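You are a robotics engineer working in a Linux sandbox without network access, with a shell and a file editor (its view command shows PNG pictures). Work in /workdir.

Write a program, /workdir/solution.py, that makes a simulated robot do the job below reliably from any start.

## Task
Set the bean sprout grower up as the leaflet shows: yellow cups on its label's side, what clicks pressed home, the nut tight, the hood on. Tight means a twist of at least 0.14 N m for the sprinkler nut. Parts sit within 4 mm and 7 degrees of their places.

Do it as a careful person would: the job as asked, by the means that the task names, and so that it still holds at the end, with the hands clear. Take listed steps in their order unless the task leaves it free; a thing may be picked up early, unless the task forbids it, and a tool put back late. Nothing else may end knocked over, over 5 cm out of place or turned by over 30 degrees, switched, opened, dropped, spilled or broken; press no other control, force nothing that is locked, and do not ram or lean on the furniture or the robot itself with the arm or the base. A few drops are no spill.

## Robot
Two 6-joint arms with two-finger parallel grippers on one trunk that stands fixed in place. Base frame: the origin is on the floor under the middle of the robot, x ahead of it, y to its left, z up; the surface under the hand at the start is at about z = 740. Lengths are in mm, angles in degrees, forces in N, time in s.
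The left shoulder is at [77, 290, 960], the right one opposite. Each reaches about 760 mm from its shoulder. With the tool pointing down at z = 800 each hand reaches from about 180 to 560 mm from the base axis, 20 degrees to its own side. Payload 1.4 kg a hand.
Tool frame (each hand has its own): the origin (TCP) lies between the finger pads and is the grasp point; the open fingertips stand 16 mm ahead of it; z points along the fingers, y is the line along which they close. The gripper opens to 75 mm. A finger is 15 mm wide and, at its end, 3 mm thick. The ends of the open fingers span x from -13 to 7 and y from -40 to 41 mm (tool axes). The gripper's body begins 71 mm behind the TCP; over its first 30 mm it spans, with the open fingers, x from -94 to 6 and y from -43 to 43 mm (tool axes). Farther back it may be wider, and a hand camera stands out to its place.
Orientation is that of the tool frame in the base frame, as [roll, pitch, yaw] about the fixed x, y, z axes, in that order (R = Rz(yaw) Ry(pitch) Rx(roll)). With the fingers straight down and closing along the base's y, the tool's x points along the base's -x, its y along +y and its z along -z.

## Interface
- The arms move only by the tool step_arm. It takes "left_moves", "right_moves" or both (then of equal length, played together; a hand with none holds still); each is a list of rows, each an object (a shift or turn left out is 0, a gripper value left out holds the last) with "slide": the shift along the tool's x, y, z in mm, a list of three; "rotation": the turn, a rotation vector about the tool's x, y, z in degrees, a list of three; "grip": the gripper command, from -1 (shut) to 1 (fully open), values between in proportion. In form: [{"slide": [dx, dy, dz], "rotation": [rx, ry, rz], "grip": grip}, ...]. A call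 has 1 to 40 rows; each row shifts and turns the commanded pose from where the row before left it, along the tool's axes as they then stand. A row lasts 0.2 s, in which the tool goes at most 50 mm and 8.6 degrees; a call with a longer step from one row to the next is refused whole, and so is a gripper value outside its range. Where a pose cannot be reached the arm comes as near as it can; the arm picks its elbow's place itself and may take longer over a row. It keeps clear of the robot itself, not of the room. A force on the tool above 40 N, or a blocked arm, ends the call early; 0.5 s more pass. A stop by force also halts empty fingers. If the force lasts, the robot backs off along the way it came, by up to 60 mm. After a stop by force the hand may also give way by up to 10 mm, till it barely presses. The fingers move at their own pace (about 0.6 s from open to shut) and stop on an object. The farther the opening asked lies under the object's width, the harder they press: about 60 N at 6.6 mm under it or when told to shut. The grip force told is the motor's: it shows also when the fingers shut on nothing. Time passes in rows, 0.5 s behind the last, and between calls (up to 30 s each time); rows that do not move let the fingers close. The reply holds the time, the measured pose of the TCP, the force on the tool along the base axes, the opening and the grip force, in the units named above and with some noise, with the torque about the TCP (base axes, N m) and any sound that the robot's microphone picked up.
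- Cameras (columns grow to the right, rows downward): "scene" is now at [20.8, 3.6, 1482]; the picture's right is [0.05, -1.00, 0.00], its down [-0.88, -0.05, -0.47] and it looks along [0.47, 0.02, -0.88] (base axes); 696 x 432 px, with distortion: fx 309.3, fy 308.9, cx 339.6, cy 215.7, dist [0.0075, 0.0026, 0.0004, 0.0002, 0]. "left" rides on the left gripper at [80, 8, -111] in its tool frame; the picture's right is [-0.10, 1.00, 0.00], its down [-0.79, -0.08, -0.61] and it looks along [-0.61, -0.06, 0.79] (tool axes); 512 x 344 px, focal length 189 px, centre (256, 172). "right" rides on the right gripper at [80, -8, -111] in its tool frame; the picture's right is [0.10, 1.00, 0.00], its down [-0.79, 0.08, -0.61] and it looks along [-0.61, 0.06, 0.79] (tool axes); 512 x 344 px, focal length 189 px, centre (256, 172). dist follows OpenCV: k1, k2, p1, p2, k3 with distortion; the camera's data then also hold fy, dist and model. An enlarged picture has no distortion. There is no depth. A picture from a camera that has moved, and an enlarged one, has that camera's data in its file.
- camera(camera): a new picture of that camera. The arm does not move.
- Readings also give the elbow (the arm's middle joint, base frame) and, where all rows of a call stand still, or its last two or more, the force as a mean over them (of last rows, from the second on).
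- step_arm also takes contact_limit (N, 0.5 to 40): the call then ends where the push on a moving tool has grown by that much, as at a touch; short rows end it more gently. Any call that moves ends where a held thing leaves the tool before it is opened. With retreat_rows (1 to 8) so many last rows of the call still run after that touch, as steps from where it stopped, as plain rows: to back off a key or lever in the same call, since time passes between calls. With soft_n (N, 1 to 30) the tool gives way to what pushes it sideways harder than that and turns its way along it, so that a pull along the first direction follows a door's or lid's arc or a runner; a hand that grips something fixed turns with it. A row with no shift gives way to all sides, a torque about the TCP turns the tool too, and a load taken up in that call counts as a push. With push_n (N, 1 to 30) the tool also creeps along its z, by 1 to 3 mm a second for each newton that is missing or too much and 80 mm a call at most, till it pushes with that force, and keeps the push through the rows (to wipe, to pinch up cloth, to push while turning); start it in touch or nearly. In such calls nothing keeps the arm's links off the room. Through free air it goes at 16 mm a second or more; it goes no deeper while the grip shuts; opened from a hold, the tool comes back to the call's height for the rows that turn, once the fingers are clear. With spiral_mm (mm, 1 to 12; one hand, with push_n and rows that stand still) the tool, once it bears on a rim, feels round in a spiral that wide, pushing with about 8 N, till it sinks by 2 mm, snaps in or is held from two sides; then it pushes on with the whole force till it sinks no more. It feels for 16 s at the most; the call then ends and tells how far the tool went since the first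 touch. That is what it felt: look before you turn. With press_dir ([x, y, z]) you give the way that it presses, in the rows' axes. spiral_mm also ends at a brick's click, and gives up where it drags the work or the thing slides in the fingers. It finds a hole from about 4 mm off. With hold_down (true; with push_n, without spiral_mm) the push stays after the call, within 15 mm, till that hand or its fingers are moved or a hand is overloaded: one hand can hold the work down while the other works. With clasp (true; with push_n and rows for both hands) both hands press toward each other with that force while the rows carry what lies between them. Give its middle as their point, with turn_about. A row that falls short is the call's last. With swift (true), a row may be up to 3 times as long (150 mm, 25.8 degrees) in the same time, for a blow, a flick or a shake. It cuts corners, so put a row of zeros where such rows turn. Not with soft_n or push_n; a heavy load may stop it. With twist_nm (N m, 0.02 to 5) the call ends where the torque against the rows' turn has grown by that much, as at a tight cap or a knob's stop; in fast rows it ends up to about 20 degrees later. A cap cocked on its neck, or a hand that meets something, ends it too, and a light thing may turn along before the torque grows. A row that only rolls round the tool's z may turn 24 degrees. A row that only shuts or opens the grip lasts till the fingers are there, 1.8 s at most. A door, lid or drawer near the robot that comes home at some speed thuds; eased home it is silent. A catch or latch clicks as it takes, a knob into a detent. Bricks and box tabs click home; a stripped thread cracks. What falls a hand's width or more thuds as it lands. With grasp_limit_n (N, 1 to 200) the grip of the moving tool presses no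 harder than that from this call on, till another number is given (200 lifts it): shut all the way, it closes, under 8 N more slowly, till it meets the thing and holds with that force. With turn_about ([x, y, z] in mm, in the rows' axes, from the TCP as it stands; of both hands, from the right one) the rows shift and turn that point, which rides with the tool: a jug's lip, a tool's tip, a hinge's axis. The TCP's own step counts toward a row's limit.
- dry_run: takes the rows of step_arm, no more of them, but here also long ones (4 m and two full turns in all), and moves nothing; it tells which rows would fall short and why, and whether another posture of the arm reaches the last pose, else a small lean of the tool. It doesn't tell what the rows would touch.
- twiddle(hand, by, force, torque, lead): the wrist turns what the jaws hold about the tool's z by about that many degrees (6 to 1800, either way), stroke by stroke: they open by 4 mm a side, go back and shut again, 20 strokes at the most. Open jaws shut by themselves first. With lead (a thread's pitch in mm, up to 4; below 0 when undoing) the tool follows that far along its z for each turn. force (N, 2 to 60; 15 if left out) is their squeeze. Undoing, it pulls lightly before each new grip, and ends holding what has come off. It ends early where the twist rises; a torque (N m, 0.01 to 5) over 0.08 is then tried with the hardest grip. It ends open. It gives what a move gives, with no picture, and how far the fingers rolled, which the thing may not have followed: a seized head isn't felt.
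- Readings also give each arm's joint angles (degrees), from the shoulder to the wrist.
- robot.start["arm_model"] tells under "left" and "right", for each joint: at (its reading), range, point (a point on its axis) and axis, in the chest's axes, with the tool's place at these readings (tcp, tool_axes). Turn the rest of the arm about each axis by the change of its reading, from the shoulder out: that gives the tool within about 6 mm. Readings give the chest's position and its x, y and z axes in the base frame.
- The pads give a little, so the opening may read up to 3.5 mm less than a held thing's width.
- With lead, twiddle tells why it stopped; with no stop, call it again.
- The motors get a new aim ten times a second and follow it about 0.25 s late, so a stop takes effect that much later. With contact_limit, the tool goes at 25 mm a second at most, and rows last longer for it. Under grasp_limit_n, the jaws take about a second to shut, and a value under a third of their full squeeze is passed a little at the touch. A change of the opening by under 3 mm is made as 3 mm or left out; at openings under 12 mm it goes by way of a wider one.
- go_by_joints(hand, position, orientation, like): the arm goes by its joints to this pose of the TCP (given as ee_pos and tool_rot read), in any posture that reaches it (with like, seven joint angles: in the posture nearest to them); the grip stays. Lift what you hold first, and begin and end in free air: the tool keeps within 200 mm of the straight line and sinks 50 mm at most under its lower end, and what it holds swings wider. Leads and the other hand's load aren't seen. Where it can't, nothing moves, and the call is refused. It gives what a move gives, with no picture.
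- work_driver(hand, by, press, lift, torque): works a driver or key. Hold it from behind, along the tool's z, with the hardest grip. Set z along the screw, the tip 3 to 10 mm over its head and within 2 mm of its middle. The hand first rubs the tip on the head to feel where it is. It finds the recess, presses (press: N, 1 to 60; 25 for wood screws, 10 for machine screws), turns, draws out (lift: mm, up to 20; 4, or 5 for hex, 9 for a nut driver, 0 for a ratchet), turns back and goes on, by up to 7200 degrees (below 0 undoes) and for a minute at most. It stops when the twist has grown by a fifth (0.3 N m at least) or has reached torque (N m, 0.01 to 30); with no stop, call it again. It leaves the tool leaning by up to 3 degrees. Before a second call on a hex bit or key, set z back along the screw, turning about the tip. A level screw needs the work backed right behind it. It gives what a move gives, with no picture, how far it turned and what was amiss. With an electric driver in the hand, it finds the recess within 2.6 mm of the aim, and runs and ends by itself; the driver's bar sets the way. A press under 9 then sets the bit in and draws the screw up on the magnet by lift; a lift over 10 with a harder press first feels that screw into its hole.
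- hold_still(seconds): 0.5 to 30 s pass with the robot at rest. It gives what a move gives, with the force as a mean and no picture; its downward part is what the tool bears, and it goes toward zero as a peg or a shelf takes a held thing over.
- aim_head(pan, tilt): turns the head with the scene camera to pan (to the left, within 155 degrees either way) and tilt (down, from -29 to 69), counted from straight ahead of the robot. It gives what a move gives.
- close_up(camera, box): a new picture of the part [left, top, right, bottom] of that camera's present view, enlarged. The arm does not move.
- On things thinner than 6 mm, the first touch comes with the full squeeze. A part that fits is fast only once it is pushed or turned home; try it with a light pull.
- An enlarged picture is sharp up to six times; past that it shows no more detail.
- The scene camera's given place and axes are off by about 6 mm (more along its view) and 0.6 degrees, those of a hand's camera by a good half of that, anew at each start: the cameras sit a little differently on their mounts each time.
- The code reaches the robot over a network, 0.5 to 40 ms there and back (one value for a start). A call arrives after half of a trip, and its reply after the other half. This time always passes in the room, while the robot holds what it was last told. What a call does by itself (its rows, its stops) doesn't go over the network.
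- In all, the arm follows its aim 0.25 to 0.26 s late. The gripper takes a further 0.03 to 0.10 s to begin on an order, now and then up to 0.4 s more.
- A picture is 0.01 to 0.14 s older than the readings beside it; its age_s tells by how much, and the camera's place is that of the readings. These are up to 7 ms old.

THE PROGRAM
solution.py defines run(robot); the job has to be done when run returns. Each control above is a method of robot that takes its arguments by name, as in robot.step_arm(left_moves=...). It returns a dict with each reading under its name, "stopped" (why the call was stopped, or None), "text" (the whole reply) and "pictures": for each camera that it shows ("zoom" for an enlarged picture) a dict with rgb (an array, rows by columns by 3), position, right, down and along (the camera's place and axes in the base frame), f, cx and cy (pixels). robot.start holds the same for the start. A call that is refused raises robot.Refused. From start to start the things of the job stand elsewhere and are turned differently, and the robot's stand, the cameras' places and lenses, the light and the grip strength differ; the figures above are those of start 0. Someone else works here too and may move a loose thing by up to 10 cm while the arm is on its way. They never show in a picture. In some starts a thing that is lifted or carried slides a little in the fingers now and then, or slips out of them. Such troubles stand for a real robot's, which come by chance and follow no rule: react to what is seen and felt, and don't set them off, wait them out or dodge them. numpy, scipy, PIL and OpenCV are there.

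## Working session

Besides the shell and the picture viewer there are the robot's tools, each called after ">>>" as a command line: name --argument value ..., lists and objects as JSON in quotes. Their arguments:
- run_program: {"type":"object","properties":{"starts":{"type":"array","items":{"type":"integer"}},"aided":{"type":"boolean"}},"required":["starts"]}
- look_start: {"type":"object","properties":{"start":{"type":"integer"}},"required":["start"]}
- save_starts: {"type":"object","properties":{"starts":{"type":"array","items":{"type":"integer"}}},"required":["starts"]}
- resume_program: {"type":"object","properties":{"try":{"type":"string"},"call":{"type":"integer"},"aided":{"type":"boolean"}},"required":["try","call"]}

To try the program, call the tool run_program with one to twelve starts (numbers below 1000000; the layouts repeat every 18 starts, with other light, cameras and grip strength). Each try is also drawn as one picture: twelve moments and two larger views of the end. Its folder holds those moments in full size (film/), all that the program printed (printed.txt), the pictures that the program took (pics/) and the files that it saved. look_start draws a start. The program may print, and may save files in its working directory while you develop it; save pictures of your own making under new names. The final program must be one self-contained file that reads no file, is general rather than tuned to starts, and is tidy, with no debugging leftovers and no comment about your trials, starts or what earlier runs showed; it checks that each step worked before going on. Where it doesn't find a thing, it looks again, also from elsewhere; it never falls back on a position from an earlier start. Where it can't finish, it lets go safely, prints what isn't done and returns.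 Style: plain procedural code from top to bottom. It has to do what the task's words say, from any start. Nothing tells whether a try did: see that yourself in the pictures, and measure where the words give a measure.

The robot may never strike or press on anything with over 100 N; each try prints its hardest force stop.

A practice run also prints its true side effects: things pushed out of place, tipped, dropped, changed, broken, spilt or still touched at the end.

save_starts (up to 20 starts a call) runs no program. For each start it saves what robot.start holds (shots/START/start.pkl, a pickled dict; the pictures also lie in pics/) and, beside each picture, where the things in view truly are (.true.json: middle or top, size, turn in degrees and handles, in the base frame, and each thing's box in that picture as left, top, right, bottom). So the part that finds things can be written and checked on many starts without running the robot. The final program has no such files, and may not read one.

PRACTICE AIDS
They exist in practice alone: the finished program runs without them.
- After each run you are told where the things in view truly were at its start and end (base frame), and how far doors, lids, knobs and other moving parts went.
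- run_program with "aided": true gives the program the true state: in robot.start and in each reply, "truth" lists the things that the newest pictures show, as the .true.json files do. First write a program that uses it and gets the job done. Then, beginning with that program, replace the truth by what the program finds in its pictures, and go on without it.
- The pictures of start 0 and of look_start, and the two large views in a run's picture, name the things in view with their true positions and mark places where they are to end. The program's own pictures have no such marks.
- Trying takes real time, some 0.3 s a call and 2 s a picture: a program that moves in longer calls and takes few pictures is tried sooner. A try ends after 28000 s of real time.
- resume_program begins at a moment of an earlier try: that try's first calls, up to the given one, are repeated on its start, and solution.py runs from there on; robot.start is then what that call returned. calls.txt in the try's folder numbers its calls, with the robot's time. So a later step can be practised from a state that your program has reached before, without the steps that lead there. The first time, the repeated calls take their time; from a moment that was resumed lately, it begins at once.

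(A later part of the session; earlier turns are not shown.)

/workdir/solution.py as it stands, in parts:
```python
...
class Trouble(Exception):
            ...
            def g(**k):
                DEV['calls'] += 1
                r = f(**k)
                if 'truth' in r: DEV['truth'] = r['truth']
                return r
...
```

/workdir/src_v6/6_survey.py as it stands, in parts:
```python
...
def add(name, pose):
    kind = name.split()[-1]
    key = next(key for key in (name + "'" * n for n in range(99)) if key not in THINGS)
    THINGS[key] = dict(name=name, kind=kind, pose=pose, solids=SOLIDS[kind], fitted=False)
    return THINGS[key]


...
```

```bash
cd /workdir && sed -n 351,700p src/7_job.py
```

```text
        blockers = np.zeros((0, 3, 3))
    T = seated(view, kind, base['pose'] @ place, np.concatenate([blockers, screens(arm, thing)]))
    if T is None:
        raise Trouble('the %s does not sit right' % name)
    thing.update(pose=T, fitted=True)
    return thing


# ---------------------------------------------------------------- the nut

NUT_OPEN, PITCH = 42, 1.25
TWIST = 0.26        # N m: well over the 0.14 that counts as tight


def choose_stroke():
    """The arm, the lean, and the first and last heading of the best stroke for turning the nut."""
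    yaws, leans, options = np.arange(-180, 180, 3), np.arange(20, 51, 5), []
    things = [t for t in THINGS.values() if t['kind'] not in ('nut', 'cross', 'riser')]
    for arm in ARMS.values():
        for lean in leans:
            poses = frame(THINGS['nut']['pose'][:3, 3]) @ grip_pose('nut', yaws, lean + 0 * yaws)
            able = (joints(arm, poses)[1] > 5) & (gaps(poses, hand_balls(arm['hand'], NUT_OPEN), things).min(1) > 5)
            for span in np.split(yaws[able], np.flatnonzero(np.diff(yaws[able]) > 3) + 1):
                if len(span) > 14:
                    length = min(np.ptp(span), 162)
                    options.append((length - 2 * lean + 0.01 * np.ptp(span), arm, lean, span.mean() + length / 2, span.mean() - length / 2))
    if not options:
        raise Trouble('no arm can turn the nut')
    return max(options, key=lambda option: option[0])[1:]


def look_at_nut(arm):
    """Find the nut and the cross afresh. Gives the gap that is left between them."""
    nut, cross = THINGS['nut'], THINGS['cross']
    view, height = hand_view(arm, outline(cross), 6), nut['pose'][2, 3] - cross['pose'][2, 3]
    N, score, _ = locate(view, SHAPES['nut'], [nut['pose'] @ frame(R=turn(2, a)) for a in (0, 9, 18, 27)], 12,
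                         [2, 2, 2, 0.3, 0.3, 6], hand_faces(arm), 4, 5)
    show('nut', view, [(SHAPES['nut'], N)], hand_faces(arm), score, (inv(nut['pose']) @ N)[:3, 3], heading(N))  #D
    nut['pose'] = N
    C, cross_score, _ = locate(view, SHAPES['cross'], N @ frame([0, 0, -height], turn(2, np.arange(0, 90, 4))), 2.5,
                               [0.1, 0.1, 2, 0.3, 0.3, 4], screens(arm, cross), 3, 5)
    shift = C[:3, 3] - cross['pose'][:3, 3]
    show('cross', view, [(SHAPES['cross'], C)], screens(arm, cross), cross_score, shift, heading(C))  #D
    if min(score, cross_score) < 0.35:
        raise Trouble('the nut and the cross are not seen on the riser')
    for thing in fitted():
        thing['pose'] = shifted(thing['pose'], shift)
    nut['pose'], cross['pose'] = (frame(T[:3, 3], turn(2, heading(T))) for T in (N, C))
    return N[2, 3] - C[2, 3] - 10


def grip_nut(arm, lean, first, squeeze):
    """Grip the nut by the flats nearest to the first heading. Gives the heading of the grip."""
    nut = THINGS['nut']['pose']
    yaw = first - (first - heading(nut)) % 36
    settle(arm, frame(nut[:3, 3] + 1.2 * UP) @ grip_pose('nut', yaw, lean))
    set_fingers(arm, 0, squeeze)
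    if not 23 < arm['width'] < 32:
        raise Trouble('the fingers did not close on the nut')
    return yaw


def swung(arm, lean, yaw):
    """How far the hand has turned about the nut from a heading."""
    return heading(tool(arm) @ inv(grip_pose('nut', yaw, lean)))


def swing(arm, lean, end, rate, above, **how):
    """Turn the hand about the nut to a heading, by rate degrees a row."""
    left = swung(arm, lean, end)
    yaws = end + np.linspace(left, 0, 2 + int(abs(left) / rate))[1:]
    return glide(arm, joints(arm, frame(THINGS['nut']['pose'][:3, 3] + above * UP) @ grip_pose('nut', yaws, lean + 0 * yaws))[0], **how)


def reseat(arm, lean, first):
    """Press the riser, which has come out of the pump, home by the nut. Where it does not click, lift it a little first."""
    for lift in (0, 4, 0, 6, 0):
        look_at_nut(arm)
        if not popped():
            return
        grip_nut(arm, lean, first, 15)
        if lift:
            straight(arm, shifted(tool(arm), lift * UP), 3, free=False)
        else:
            press_home(arm, 25)
        set_fingers(arm, NUT_OPEN)
    if popped():
        raise Trouble('the riser has come out of the pump')


def stroke(arm, lean, first, last, most, squeeze, rate, **how):
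    """Turn the nut on, with a light push that keeps it in the thread. Gives how far, and why that was stopped."""
    yaw, stop = grip_nut(arm, lean, first, squeeze), ''
    if not popped():
        stop = swing(arm, lean, max(last, yaw - most), rate, 1.2, rest=0, free=False, push=2, pressing=True, **how)
    turned = -swung(arm, lean, yaw)
    note('stroke %.0f by %.0f squeeze %.1f w %.1f' % (yaw, turned, squeeze, arm['width']), stop[:70].split(': ')[-1], DEV['reply'][arm['hand'] + '_moment'][2])  #D
    press(arm, 0)
    set_fingers(arm, NUT_OPEN)
    swing(arm, lean, first - 18, 7, 3)
    return turned, stop


def tighten():
    """Run the nut down, twist it tight, and turn it on slowly with the riser until the cross is square with the tank.

    A firm grip can lever the riser out of the pump, so it is kept for the twist."""
    arm, lean, first, last = choose_stroke()
    note('strokes', arm['hand'], lean, first, first - last)  #D
    park_others(arm)
    start = grip_pose('nut', first - 18, lean)
    travel(arm, frame(THINGS['nut']['pose'][:3, 3]) @ start @ frame([0, 0, -40]), NUT_OPEN)
    sight_grower(arm, outline(THINGS['tank']))
    straight(arm, frame(THINGS['nut']['pose'][:3, 3] + 4 * UP) @ start)
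    thread, run, squeeze, twists = None, 0, LIGHT, 0
    for _ in range(70):
        if popped():
            reseat(arm, lean, first)
            twists = min(twists, 1)
        if squeeze > LIGHT:
            sight_grower(arm, outline(THINGS['tank']), 0)
        gap = look_at_nut(arm)
        thread = gap if thread is None else (2 * thread + gap) / 3
        skew = (heading(THINGS['cross']['pose']) - heading(THINGS['tank']['pose']) + 3.5) % 90 - 3.5
        truth_nut(thread, gap, skew)  #D
        if twists >= 2 and skew < 3.5:
            return straight(arm, tool(arm) @ frame([0, 0, -40]))
        if twists >= 2:
            stroke(arm, lean, first, last, 0.95 * skew, 14, 1.2)
        elif squeeze > LIGHT or thread < 0.15 or run > 11:
            squeeze = max(squeeze, 20)
            stop = stroke(arm, lean, first, last, 100, squeeze, 5, twist_nm=TWIST)[1]
            if 'torque' in stop and gap < 2:
                twists += 1
            else:
                squeeze = min(squeeze + 2, 36)
        else:
            turned, stop = stroke(arm, lean, first, last, 180, LIGHT, 7)
            onward = PITCH * (turned + 90 * bool(stop)) / 360      # the nut slips from a light grip once it bears
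            thread, run = thread - onward, run + onward
    raise Trouble('the nut does not get tight')


# ---------------------------------------------------------------- the hood

def grower_view(blockers):
    """A picture from the scene camera, with that camera's pose set by the grower."""
    tank = THINGS['tank']['pose']
    view = scene_view(apply(tank, np.vstack([oblong(92, 92, z) for z in (0, 190)])), 14)
    T, score, _ = locate(view, shape_of(fitted()), [tank], 14, [6, 6, 2, 0.2, 0.2, 1.5], blockers)
    show('scenetank', view, [(shape_of(fitted()), T)], blockers, score, (inv(tank) @ T)[:3, 3], rotvec((inv(tank) @ T)[:3, :3]))  #D
    if score < 0.25:
        raise Trouble('the grower is not seen')
    return dict(view, pose=tank @ inv(T) @ view['pose'])


def see_hood(arm):
    """Learn from the scene camera how the held hood stands over the tank; where it has swung in the fingers, seek it more widely."""
    hood, pads = arm['held'], tool(arm) @ frame(PADS)
    hood['pose'] = tool(arm) @ inv(arm['grip'])
    view = grower_view(np.concatenate([hand_faces(arm), faces_of([hood])]))
    if hood['pose'][2, 3] > BOARD + 100:
        view = dict(scene_view(outline(hood), 32), pose=view['pose'])
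    blockers = np.concatenate([hand_faces(arm), faces_of(fitted())])
    for reach, spread, count in ((9, [1, 1.5, 1], 8), (20, [1.7, 9, 1.7], 80)):
        swings = np.vstack([np.zeros(3), np.random.default_rng(0).normal(size=(count, 3))]) * spread
        guesses = pads @ frame(R=rotmat(swings)) @ inv(pads) @ hood['pose']
        H, score, _ = locate(view, SHAPES['hood'], guesses, reach, np.array([2, 2, 2, 1, 1, 1]) * reach / 6, blockers, 2 + count // 8)
        show('scenehood', view, [(SHAPES['hood'], H)], blockers, score, (inv(hood['pose']) @ H)[:3, 3], (inv(THINGS['tank']['pose']) @ H)[:3, 3], rotvec((inv(THINGS['tank']['pose']) @ H)[:3, :3]))  #D
        if score > 0.57:
            break
    if score < 0.45:
        raise Trouble('the hood is not seen over the tank')
    hood['pose'], arm['grip'] = H, inv(H) @ tool(arm)


def misfit(thing, seat):
    """How far the corners of a thing lie from where they would on the seat: sideways, and upward."""
    corners = oblong(90, 90, 0)
    miss = apply(inv(seat) @ thing['pose'], corners) - corners
    return np.abs(miss[:, :2]).max(), miss[:, 2].max()


def cover(arm, seat):
    """Lower the hood over the grower, round the tank's lip and onto its shoulder."""
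    hood, entry = arm['held'], PARTS['hood']['entry']
    arm['tried'].append(seat @ arm['grip'])
    travel(arm, seat @ frame([0, 0, HOOD_RISE]) @ arm['grip'], margin=30)
    see_hood(arm)
    straight(arm, seat @ frame([0, 0, HOOD_RISE - 15]) @ arm['grip'], 8)
    for skew in np.linspace(0.8, 1.6, 9):
        poise(arm, seat, entry, 11)
        see_hood(arm)
        if popped():
            raise Trouble('the hood has knocked the riser out')
        if abs(heading(inv(seat) @ hood['pose'])) > skew or misfit(hood, seat)[0] > 6:
            continue
        line_up(arm, apply(seat, [0, 0, entry]), PARTS['hood']['play'])
        lower(arm, seat[2, 3] + entry - 9)
        where(arm, seat, 'lowered')  #D
        if height_over(arm, seat) > entry - 4:
            continue
        straight(arm, seat @ frame([0, 0, -2]) @ arm['grip'], 4, free=False)
        where(arm, seat, 'down')  #D
        listen_anew()
        press_home(arm, 6)
        see_hood(arm)
        note('misfit', misfit(hood, seat))  #D
        if max(misfit(hood, seat)) < 4:
            return
    raise Trouble('the hood does not go on')


# ---------------------------------------------------------------- the job

HOLES = {'far left': (40, 40), 'far right': (40, -40), 'near left': (-40, 40), 'near right': (-40, -40)}
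# step: the part, the step whose part it sits on, and where (x runs from the label's side to the far side)
STEPS = {'drain cap': ('cap', 'tank', (0, -48, 6.5)), 'pump': ('pump', 'tank', (0, 0, 6.5)),
         'deck': ('deck', 'tank', (0, 0, 40)), 'riser': ('riser', 'deck', (0, 0, -14)),
         **{hole + ' cup': ('green cup' if x > 0 else 'yellow cup', 'deck', (x, y, -7.5)) for hole, (x, y) in HOLES.items()},
         **{hole + ' weight': ('weight', hole + ' cup', (0, 0, 41.5)) for hole in HOLES},
         'cross': ('cross', 'deck', (0, 0, 68)), 'nut': ('nut', 'cross', (0, 0, 18)), 'hood': ('hood', 'tank', (0, 0, 36))}


def get_bearings(arm):
    """Calibrate an arm and its camera on the fingers and the tank."""
    park_others(arm)
    find_mount(arm)
    middle = apply(THINGS['tank']['pose'], [0, 0, 150])
    out = middle[:2] - shoulder(arm['hand'])[:2]
    poses = tool_pose(middle - 40 * np.r_[unit(out), 0], np.degrees(np.arctan2(out[1], out[0])), np.arange(15, 55, 3))
    travel(arm, poses[np.argmax(joints(arm, poses)[1] > 8)], margin=50)
    if arm['mount_score'] < 0.85:
        find_mount(arm)
    sight_grower(arm, outline(THINGS['tank']), 40)
    sight_grower(arm, outline(THINGS['tank']), 5)
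    note('bias', arm['bias'])  #D
    arm['ready'] = True


def clear_hands():
    """Put back whatever is still held, and take both hands out of the way."""
    for arm in ARMS.values():
        order(arm, 'hold_still', seconds=0.5)
        if arm['astray']:
            relax(arm)
        thing = arm['held']
        if thing is not None and arm['width'] < PARTS[thing['kind']]['width'] - 9:
            arm['held'] = None
            forget(thing)
        elif thing is not None and (thing['fitted'] or thing['kind'] in CLICKING and clicked()):
            let_go(arm)
        elif thing is not None:
            straight(arm, shifted(tool(arm), 15 * UP), 6, free=False)
            put_down(arm, arm['taken'])
            SCENE['may be seated'] = False
        elif arm['shut']:
            set_fingers(arm, arm['width'] + SPARE)
        park(arm)


def take_stock(step, done, tries):
    """Find the parts for a step afresh; the one in hand may have come to sit on its seat."""
    name, base, at = STEPS[step]
    kind, least = name.split()[-1], 0.52 - 0.01 * tries
    clear_hands()
    for thing in named(name):
        if not any(thing is other for other in done.values()):
            SCENE['may be seated'] |= thing['fitted']
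            forget(thing)
    look_around((0, 6, -6)[tries % 3])
    if SCENE['may be seated'] and (kind not in CLICKING or clicked()):
        view, blockers = dict(grower_view(None), grey=SCENE['lens']['grey']), faces_of(fitted())
        T = seated(view, kind, done[base]['pose'] @ frame(at), blockers)
        if T is not None and (kind == 'hood' or standing_out(view, name, SHAPES[kind], T, blockers) > 0.15):
            add(name, T)['fitted'] = True
    if tries % 4 < 3 or 'tank' not in done:     # else a closer look with a hand's camera may show what is amiss
        survey([name] if 'tank' in done else KIT, least)
    done['tank'] = THINGS['tank']
    for arm in ARMS.values():
        if not arm['ready']:
            get_bearings(arm)
    if name in missing():
        search(name, least)
    SCENE['may be seated'] &= name in missing()


def advance(step, done):
    """Go on with a step."""
    name = STEPS[step][0]
    places = [(done[base], frame(at)) for other, (part, base, at) in STEPS.items() if part == name and other not in done]
    sitting = [t for t in named(name) if t['fitted'] and not any(t is other for other in done.values())]
    thing = sitting[0] if sitting else fit(name, places)
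    if thing is not None:
        if name == 'nut':
            checkpoint('nuton', done)  #D
            tighten()
        done[step], SCENE['may be seated'] = thing, False
        listen_anew()
        for arm in ARMS.values():
            arm['tried'].clear()
        checkpoint(step, done)  #D


def run(robot):
    begin_log(robot)  #D
    SCENE['robot'], SCENE['may be seated'], done, sure = robot, False, {}, False
    for hand in SIDE:
        ARMS[hand] = new_arm(robot, hand)
    add('robot', frame())
    add('table', frame([500, 0, TABLE]))
    sure = resume(robot, done)  #D
    tries = dict.fromkeys(STEPS, 0)
    while (left := [step for step in STEPS if step not in done]) and tries[left[0]] < 12:
        step = left[0]
        note('=====', step)  #D
        try:
            if not sure or STEPS[step][0] in missing():
                take_stock(step, done, tries[step])
                report(robot)  #D
            sure = True
            advance(step, done)
        except Trouble as trouble:
            print('%s: %s' % (step, trouble))
            note('TROUBLE', trouble)  #D
            sure = False
        tries[step] += 1
        if popped() and 'hood' not in done:
            done.pop('nut', None)       # that step presses the riser home again
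    if left:
        print('Not done:', ', '.join(left))
    for _ in range(3):
        try:
            return clear_hands()
        except Trouble as trouble:
            print('Clearing the hands:', trouble)
```

```bash
cd /workdir && cat > final.sh <<'EOF'
#!/bin/sh
# builds the tidy program into $1 (default solution.py)
cd /workdir
OUT=${1:-solution.py}
cat src/1_kin.py src/2_vis.py src/3_parts.py src/4_arm.py src/5_look.py src/6_survey.py src/7_job.py | grep -v '#D$' > /tmp/final_raw.py
python3 - "$OUT" <<'PY'
import re, sys
s = open('/tmp/final_raw.py').read()
s = re.sub(r'\n+# -----', '\n\n\n# -----', s)
open(sys.argv[1], 'w').write(s.rstrip() + '\n')
PY
EOF
chmod +x final.sh && ./final.sh /tmp/final.py && wc /tmp/final.py && python3 -m pyflakes /tmp/final.py; awk '{print length}' /tmp/final.py | sort -n | awk '{a[int($1/10)*10]++} END {for (k in a) print k, a[k]}' | sort -n | tail -6
cat > dev/lint.py <<'EOF'
import ast, sys, builtins, collections
src = open(sys.argv[1]).read(); tree = ast.parse(src)
top = set()
for n in tree.body:
    if isinstance(n, (ast.FunctionDef, ast.ClassDef)): top.add(n.name)
    elif isinstance(n, ast.Assign):
        top |= {m.id for t in n.targets for m in ast.walk(t) if isinstance(m, ast.Name)}
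    elif isinstance(n, (ast.Import, ast.ImportFrom)): top |= {(a.asname or a.name) for a in n.names}
loads = collections.Counter(n.id for n in ast.walk(tree) if isinstance(n, ast.Name) and isinstance(n.ctx, ast.Load))
print('unused top:', [t for t in top if not loads[t] and t != 'run'])
for f in tree.body:
    if not isinstance(f, ast.FunctionDef): continue
    st = {n.id for n in ast.walk(f) if isinstance(n, ast.Name) and isinstance(n.ctx, ast.Store)}
    st |= {a.arg for g in ast.walk(f) if isinstance(g, (ast.FunctionDef, ast.Lambda)) for a in g.args.args + ([g.args.vararg] if g.args.vararg else []) + ([g.args.kwarg] if g.args.kwarg else [])}
    st |= {g.name for g in ast.walk(f) if isinstance(g, ast.FunctionDef) and g is not f} | {g.name for g in ast.walk(f) if isinstance(g, ast.ExceptHandler) and g.name}
    ld = {n.id for n in ast.walk(f) if isinstance(n, ast.Name) and isinstance(n.ctx, ast.Load)}
    if st - ld - {'_'}: print(f.name, 'unused:', st - ld - {'_'})
    und = ld - st - top - set(dir(builtins))
    if und: print(f.name, 'UNDEFINED:', und)
    if st & top: print(f.name, 'shadows:', st & top)
nodoc = [f.name for f in tree.body if isinstance(f, ast.FunctionDef) and not ast.get_docstring(f) and f.end_lineno - f.lineno > 6]
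print('no docstring:', nodoc)
EOF
python3 dev/lint.py /tmp/final.py
```

```text
 1944 13377 98004 /tmp/final.py
100 95
110 75
120 54
130 21
140 7
160 1
unused top: []
glide shadows: {'run'}
check_load unused: {'info'}
check_load shadows: {'slide'}
find_board shadows: {'fit'}
identify shadows: {'fit'}
find_furniture shadows: {'fit'}
search shadows: {'swing'}
choose_grip shadows: {'take'}
look_at_work unused: {'info'}
tighten shadows: {'run'}
no docstring: ['order', 'run']
python3.13: No module named pyflakes
```

```bash
cd /workdir && rm -rf src_v7 && cp -r src src_v7 && awk 'length>125 {print FILENAME":"FNR": "$0}' src/*.py | grep -v '#D$'
```

```text
src/2_vis.py:240:     return [refine([view], shape, T, doubt, blockers, (2 * blur, 2 * blur, 6, 4, 3, 3, 2, 2), count=250) for T, _ in found[:keep]]
src/3_parts.py:11:     'basket': loft([rounded(142 - inset, 106 - inset, 25 - inset, z) for inset, z in ((20, 0), (0, 0), (0, 80), (3, 80), (3, 3))]),
src/3_parts.py:31:     'cross': join(lathe([(4.5, 4), (4.5, 0), (13.1, 0), (13.1, 10), (4.5, 10), (4.5, 4)]), *[moved(SPOKE, T) for T in QUARTERS]),
src/3_parts.py:32:     'nut': join(lathe([(0, 3.8), (15.1, 3.8), (15.1, 14.8), (5, 14.8)], sides=10), lathe([(0, 0), (8.8, 0), (8.8, 3.8)], sides=20),
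src/3_parts.py:63: # repeat: turn that leaves it the same; entry: how far above its seat it starts to engage; play: how far off it may come down;
src/3_parts.py:67:     'pump': dict(width=26.2, tips=21, waist=27, out=0, facets=5, squeeze=50, free=10, repeat=90, entry=6.2, play=1.0, weight=0),
src/3_parts.py:68:     'deck': dict(width=30, tips=9, waist=19, out=0, facets=5, squeeze=50, free=12, repeat=90, entry=11.5, play=1.0, weight=0),
src/3_parts.py:70:     'cup': dict(width=54.6, tips=33, waist=38, out=0, facets=5, squeeze=20, free=10, repeat=5, entry=11.4, play=1.2, weight=0),
src/3_parts.py:71:     'weight': dict(width=18.2, tips=13, waist=22, out=0, facets=5, squeeze=30, free=10, repeat=5, entry=13.5, play=0.8, weight=0),
src/3_parts.py:72:     'cross': dict(width=11.2, tips=-1, waist=6, out=28, facets=90, squeeze=50, free=15, repeat=90, entry=25, play=0.5, weight=0),
src/3_parts.py:74:     'hood': dict(width=28, tips=112, waist=122, out=0, facets=5, squeeze=60, free=10, repeat=90, entry=14, play=1.0, weight=2.7),
src/3_parts.py:107:             for x, y, low, high, a, b, corner, _ in SOLIDS[kind] for z in np.linspace(low + 2, high - 2, 2 + int((high - low) / 40))]
src/4_arm.py:96:     """Order the joints through these aims, and the fingers to a width. When pressing, a stop is no trouble; its reason is given."""
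src/4_arm.py:140:     miss = np.clip(arm['aim'] - arm['q'] - lag(arm, arm['q']) - way * arm['band'], -1.5, 1.5) * np.abs(way) * (not arm['astray'])
src/4_arm.py:212:     return [t for t in THINGS.values() if t['kind'] != 'robot' and not any(t is other for other in (arm['held'], *leave_out))]
src/5_look.py:134:         F, score, info = locate(view, shape, guesses, 4 * doubt, np.array([1, 0.5, 1, 0.7, 2, 1.5]) * doubt, blockers, 2 + doubt)
src/6_survey.py:10: KIT = {'tank': ('brown', 1, 36000), 'hood': ('brown', 1, 40000), 'deck': ('white', 1, 15000), 'green cup': ('green', 2, 3600),
src/6_survey.py:11:        'yellow cup': ('yellow', 2, 3400), 'cross': ('blue', 1, 2000), 'riser': ('blue', 1, 950), 'weight': ('white', 4, 1400),
src/6_survey.py:67:     tones, inside = sample(view, view['tone'], apply(THINGS['board']['pose'], lattice(range(-160, 161, 10), range(-400, 401, 10), 0)))
src/6_survey.py:93:         behind, before = (sample(view, np.log(view['tone']), apply(T, lattice(x, range(-400, 401, 10), 860)))[0] for x in (160, 166))
src/6_survey.py:114:     found = [refine(views, SHAPES['board'], T @ frame(d[:3], rotmat(d[3:])), [20, 20, 8, 0.6, 0.6, 2], faces_of([THINGS['robot']]),
src/6_survey.py:116:     T, score, _ = max(found, key=lambda fit: fit[1] + 5 * sum(border(v, apply(fit[0], rim), outward @ fit[0][:3, :3].T, 4) for v in views))
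src/6_survey.py:206:     lying = (turn(2, np.arange(0, 360, 9))[:, None] @ turn(1, [120 if kind == 'weight' else 90]) @ turn(2, [0, 18] if kind == 'nut' else [0])).reshape(-1, 3, 3)
src/6_survey.py:212:         return len(np.unique(pixels(view, apply(inv(view['pose']) @ T, edge_points(view, form, T, blockers, 900, margin)[0])) // 4, axis=0))
src/6_survey.py:215:         for T, score, _ in fits(view, form, frame(middle, turns), reach, [depth] * 3 + [slant, slant, 6], blockers, 2 + len(turns) // 12):
src/6_survey.py:298:     for kind, turns in (('basket', turn(2, np.arange(0, 180, 6))), ('leaflet', turn(2, np.arange(-30, 31, 3)) @ turn(1, 29.5))):
src/6_survey.py:299:         found = [refine([view], SHAPES[kind], T, [8, 8, 2, 0.3, 0.3, 2], None, (5, 4, 3, 2)) for T in sweep(view, SHAPES[kind], TABLE, turns)]
src/6_survey.py:307:     """Take a new scene picture and find the tank in it; till it is found, also aim the head and find all that stands fixed."""
src/6_survey.py:347:     worth = np.where(in_sight(SCENE['pose'][:3, 3], spots, things), 0.03, 1) * (1 + 2 * (np.abs(spots - spots.mean(0))[:, 1] < 450))
src/6_survey.py:353:         poses = np.concatenate([tool_pose(points, np.degrees(np.arctan2(out[:, 1], out[:, 0])) + swing, -5) for swing in (-50, 0, 50)])
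src/6_survey.py:358:             shown[shown] = in_sight(eye[:3, 3], spots[shown], things) & ~hidden(seen[shown], apply(inv(arm['mount']), fingers(75, 4)['faces']))
src/7_job.py:34:         sight_gap = gaps(poses[able], lines_of_sight, named('robot') + [t for t in screening if t['kind'] not in ('table', 'board')])
src/7_job.py:50:     take[LEANS > max(45, LEANS[(put < put.min() + 150).any(1).argmax()] + 5)] = np.inf      # better to move the part nearer first
src/7_job.py:70:         thing['pose'] = sight(arm, hand_view(arm, outline(thing), 50), shape, thing['pose'], [14, 14, 14, 4, 4, 14], screens(arm, thing), 0.6, 12)
src/7_job.py:139:         slants.update({side * s: (300 if tilt(thing['pose']) < 135 else 100) + (s - 90) ** 2 / 10 for s in (80, 90, 100, 110) for side in (1, -1)})
src/7_job.py:143:         grips = frame(R=turn(2, yaws)) @ tool_pose([part['out'], 0, part['waist']], 0, leans[:, None]) @ frame([0, 0, -depth])
src/7_job.py:146:         take_cost[sensible] = awkwardness(arm, poses[sensible], part['free'] + 8, width, others + [thing], others) + 5 * (depth - 9)
src/7_job.py:152:                     offset = apply(held, [0, 0, half_height(thing['kind'])]) * [1, 1, 0] + (apply(held, balls[:, :3])[:, 2].min() - 2) * UP
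src/7_job.py:156:                         next_grip = tool_pose([0, 0, part['width'] / 2 + 3], 0, -30 if slant > 0 else 40) @ frame([0, 0, -12])
src/7_job.py:251:         seat[:3, 3] = apply(tank, [40 * round(x / 40) + 1, 40 * round(y / 40), z])      # parts show 1 mm farther off than they are
src/7_job.py:298:         if clicked() if kind in CLICKING else height_over(arm, seat) < (entry - 6 if kind == 'cross' else 4):      # the cross slides on by itself
src/7_job.py:376:                     options.append((length - 2 * lean + 0.01 * np.ptp(span), arm, lean, span.mean() + length / 2, span.mean() - length / 2))
src/7_job.py:422:     return glide(arm, joints(arm, frame(THINGS['nut']['pose'][:3, 3] + above * UP) @ grip_pose('nut', yaws, lean + 0 * yaws))[0], **how)
src/7_job.py:508:     """Learn from the scene camera how the held hood stands over the tank; where it has swung in the fingers, seek it more widely."""
src/7_job.py:518:         H, score, _ = locate(view, SHAPES['hood'], guesses, reach, np.array([2, 2, 2, 1, 1, 1]) * reach / 6, blockers, 2 + count // 8)
```

```bash
cd /workdir && cat dev/sub.py; cat dev/tr.sh; cat dev/hd.sh; cat dev/st.py
```

```text
def sub(path,a,b,n=1):
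    s=open(path).read(); assert a in s,(path,a); open(path,'w').write(s.replace(a,b) if n==0 else s.replace(a,b,n))
def swap(path,name,new):
    """replace a top-level def"""
    import re
    s=open(path).read(); m=re.search(r'^def %s\(.*?(?=^\S|\Z)'%name,s,re.S|re.M)
    m=re.search(r'^def %s\([^\n]*\n(?:(?:[ \t][^\n]*)?\n)*'%name,s,re.M); assert m,name
    open(path,'w').write(s[:m.start()]+(new.strip('\n')+'\n\n\n' if new.strip() else '')+s[m.end():])
#!/bin/sh
# tr.sh run pattern-from [lines] : compact trace
f=$(ls -d runs/$1*)/trace.txt
awk -v p="$2" 'index($0,p){on=1} on' $f | grep -v -E "${X:-chi |travel |\] miss |\] line |\] press |checkpoint}" | sed -E 's/ +/ /g; s/\[ /[/g; s/np.float64//g' | cut -c1-${W:-170} | head -${3:-40}
sed 's/np.float64//g' $1/trace.txt | sed 's/[][(),]/ /g' | awk '/ROUND|=====/{printf "\n"} /scenehood/{printf "H%.2f(%.1f %.1f %.0f y%.1f) ",$5,$9,$10,$11,$14} / line /{printf "l(%.1f %.1f) ",$4,$5} /misfit/{printf "M%.1f/%.0f ", $4,$5} / down | lowered /{printf "%s(%.1f %.1f %.0f) ", $3,$4,$5,$6} /TROUBLE/{print}'
import pickle,glob,sys,numpy as np
np.set_printoptions(precision=1,suppress=True,linewidth=200)
A=[]
for r in sorted(glob.glob('runs/%s_start*'%sys.argv[1])):
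    f=glob.glob(r+'/state_*near_right_weight.pkl')
    if not f: continue
    d=pickle.load(open(f[0],'rb'))['done']; T=np.linalg.inv(d['tank']['pose']); row=[]
    for k in ['deck']+[a+' '+b+' '+c for c in ('cup','weight') for a in ('far','near') for b in ('left','right')]:
        p=(T@d[k]['pose'])[:2,3]; row+=list(p-40*np.round(p/40))
    print(r[-2:],np.array(row)); A.append(row)
print('  ',np.mean(A,0))
```

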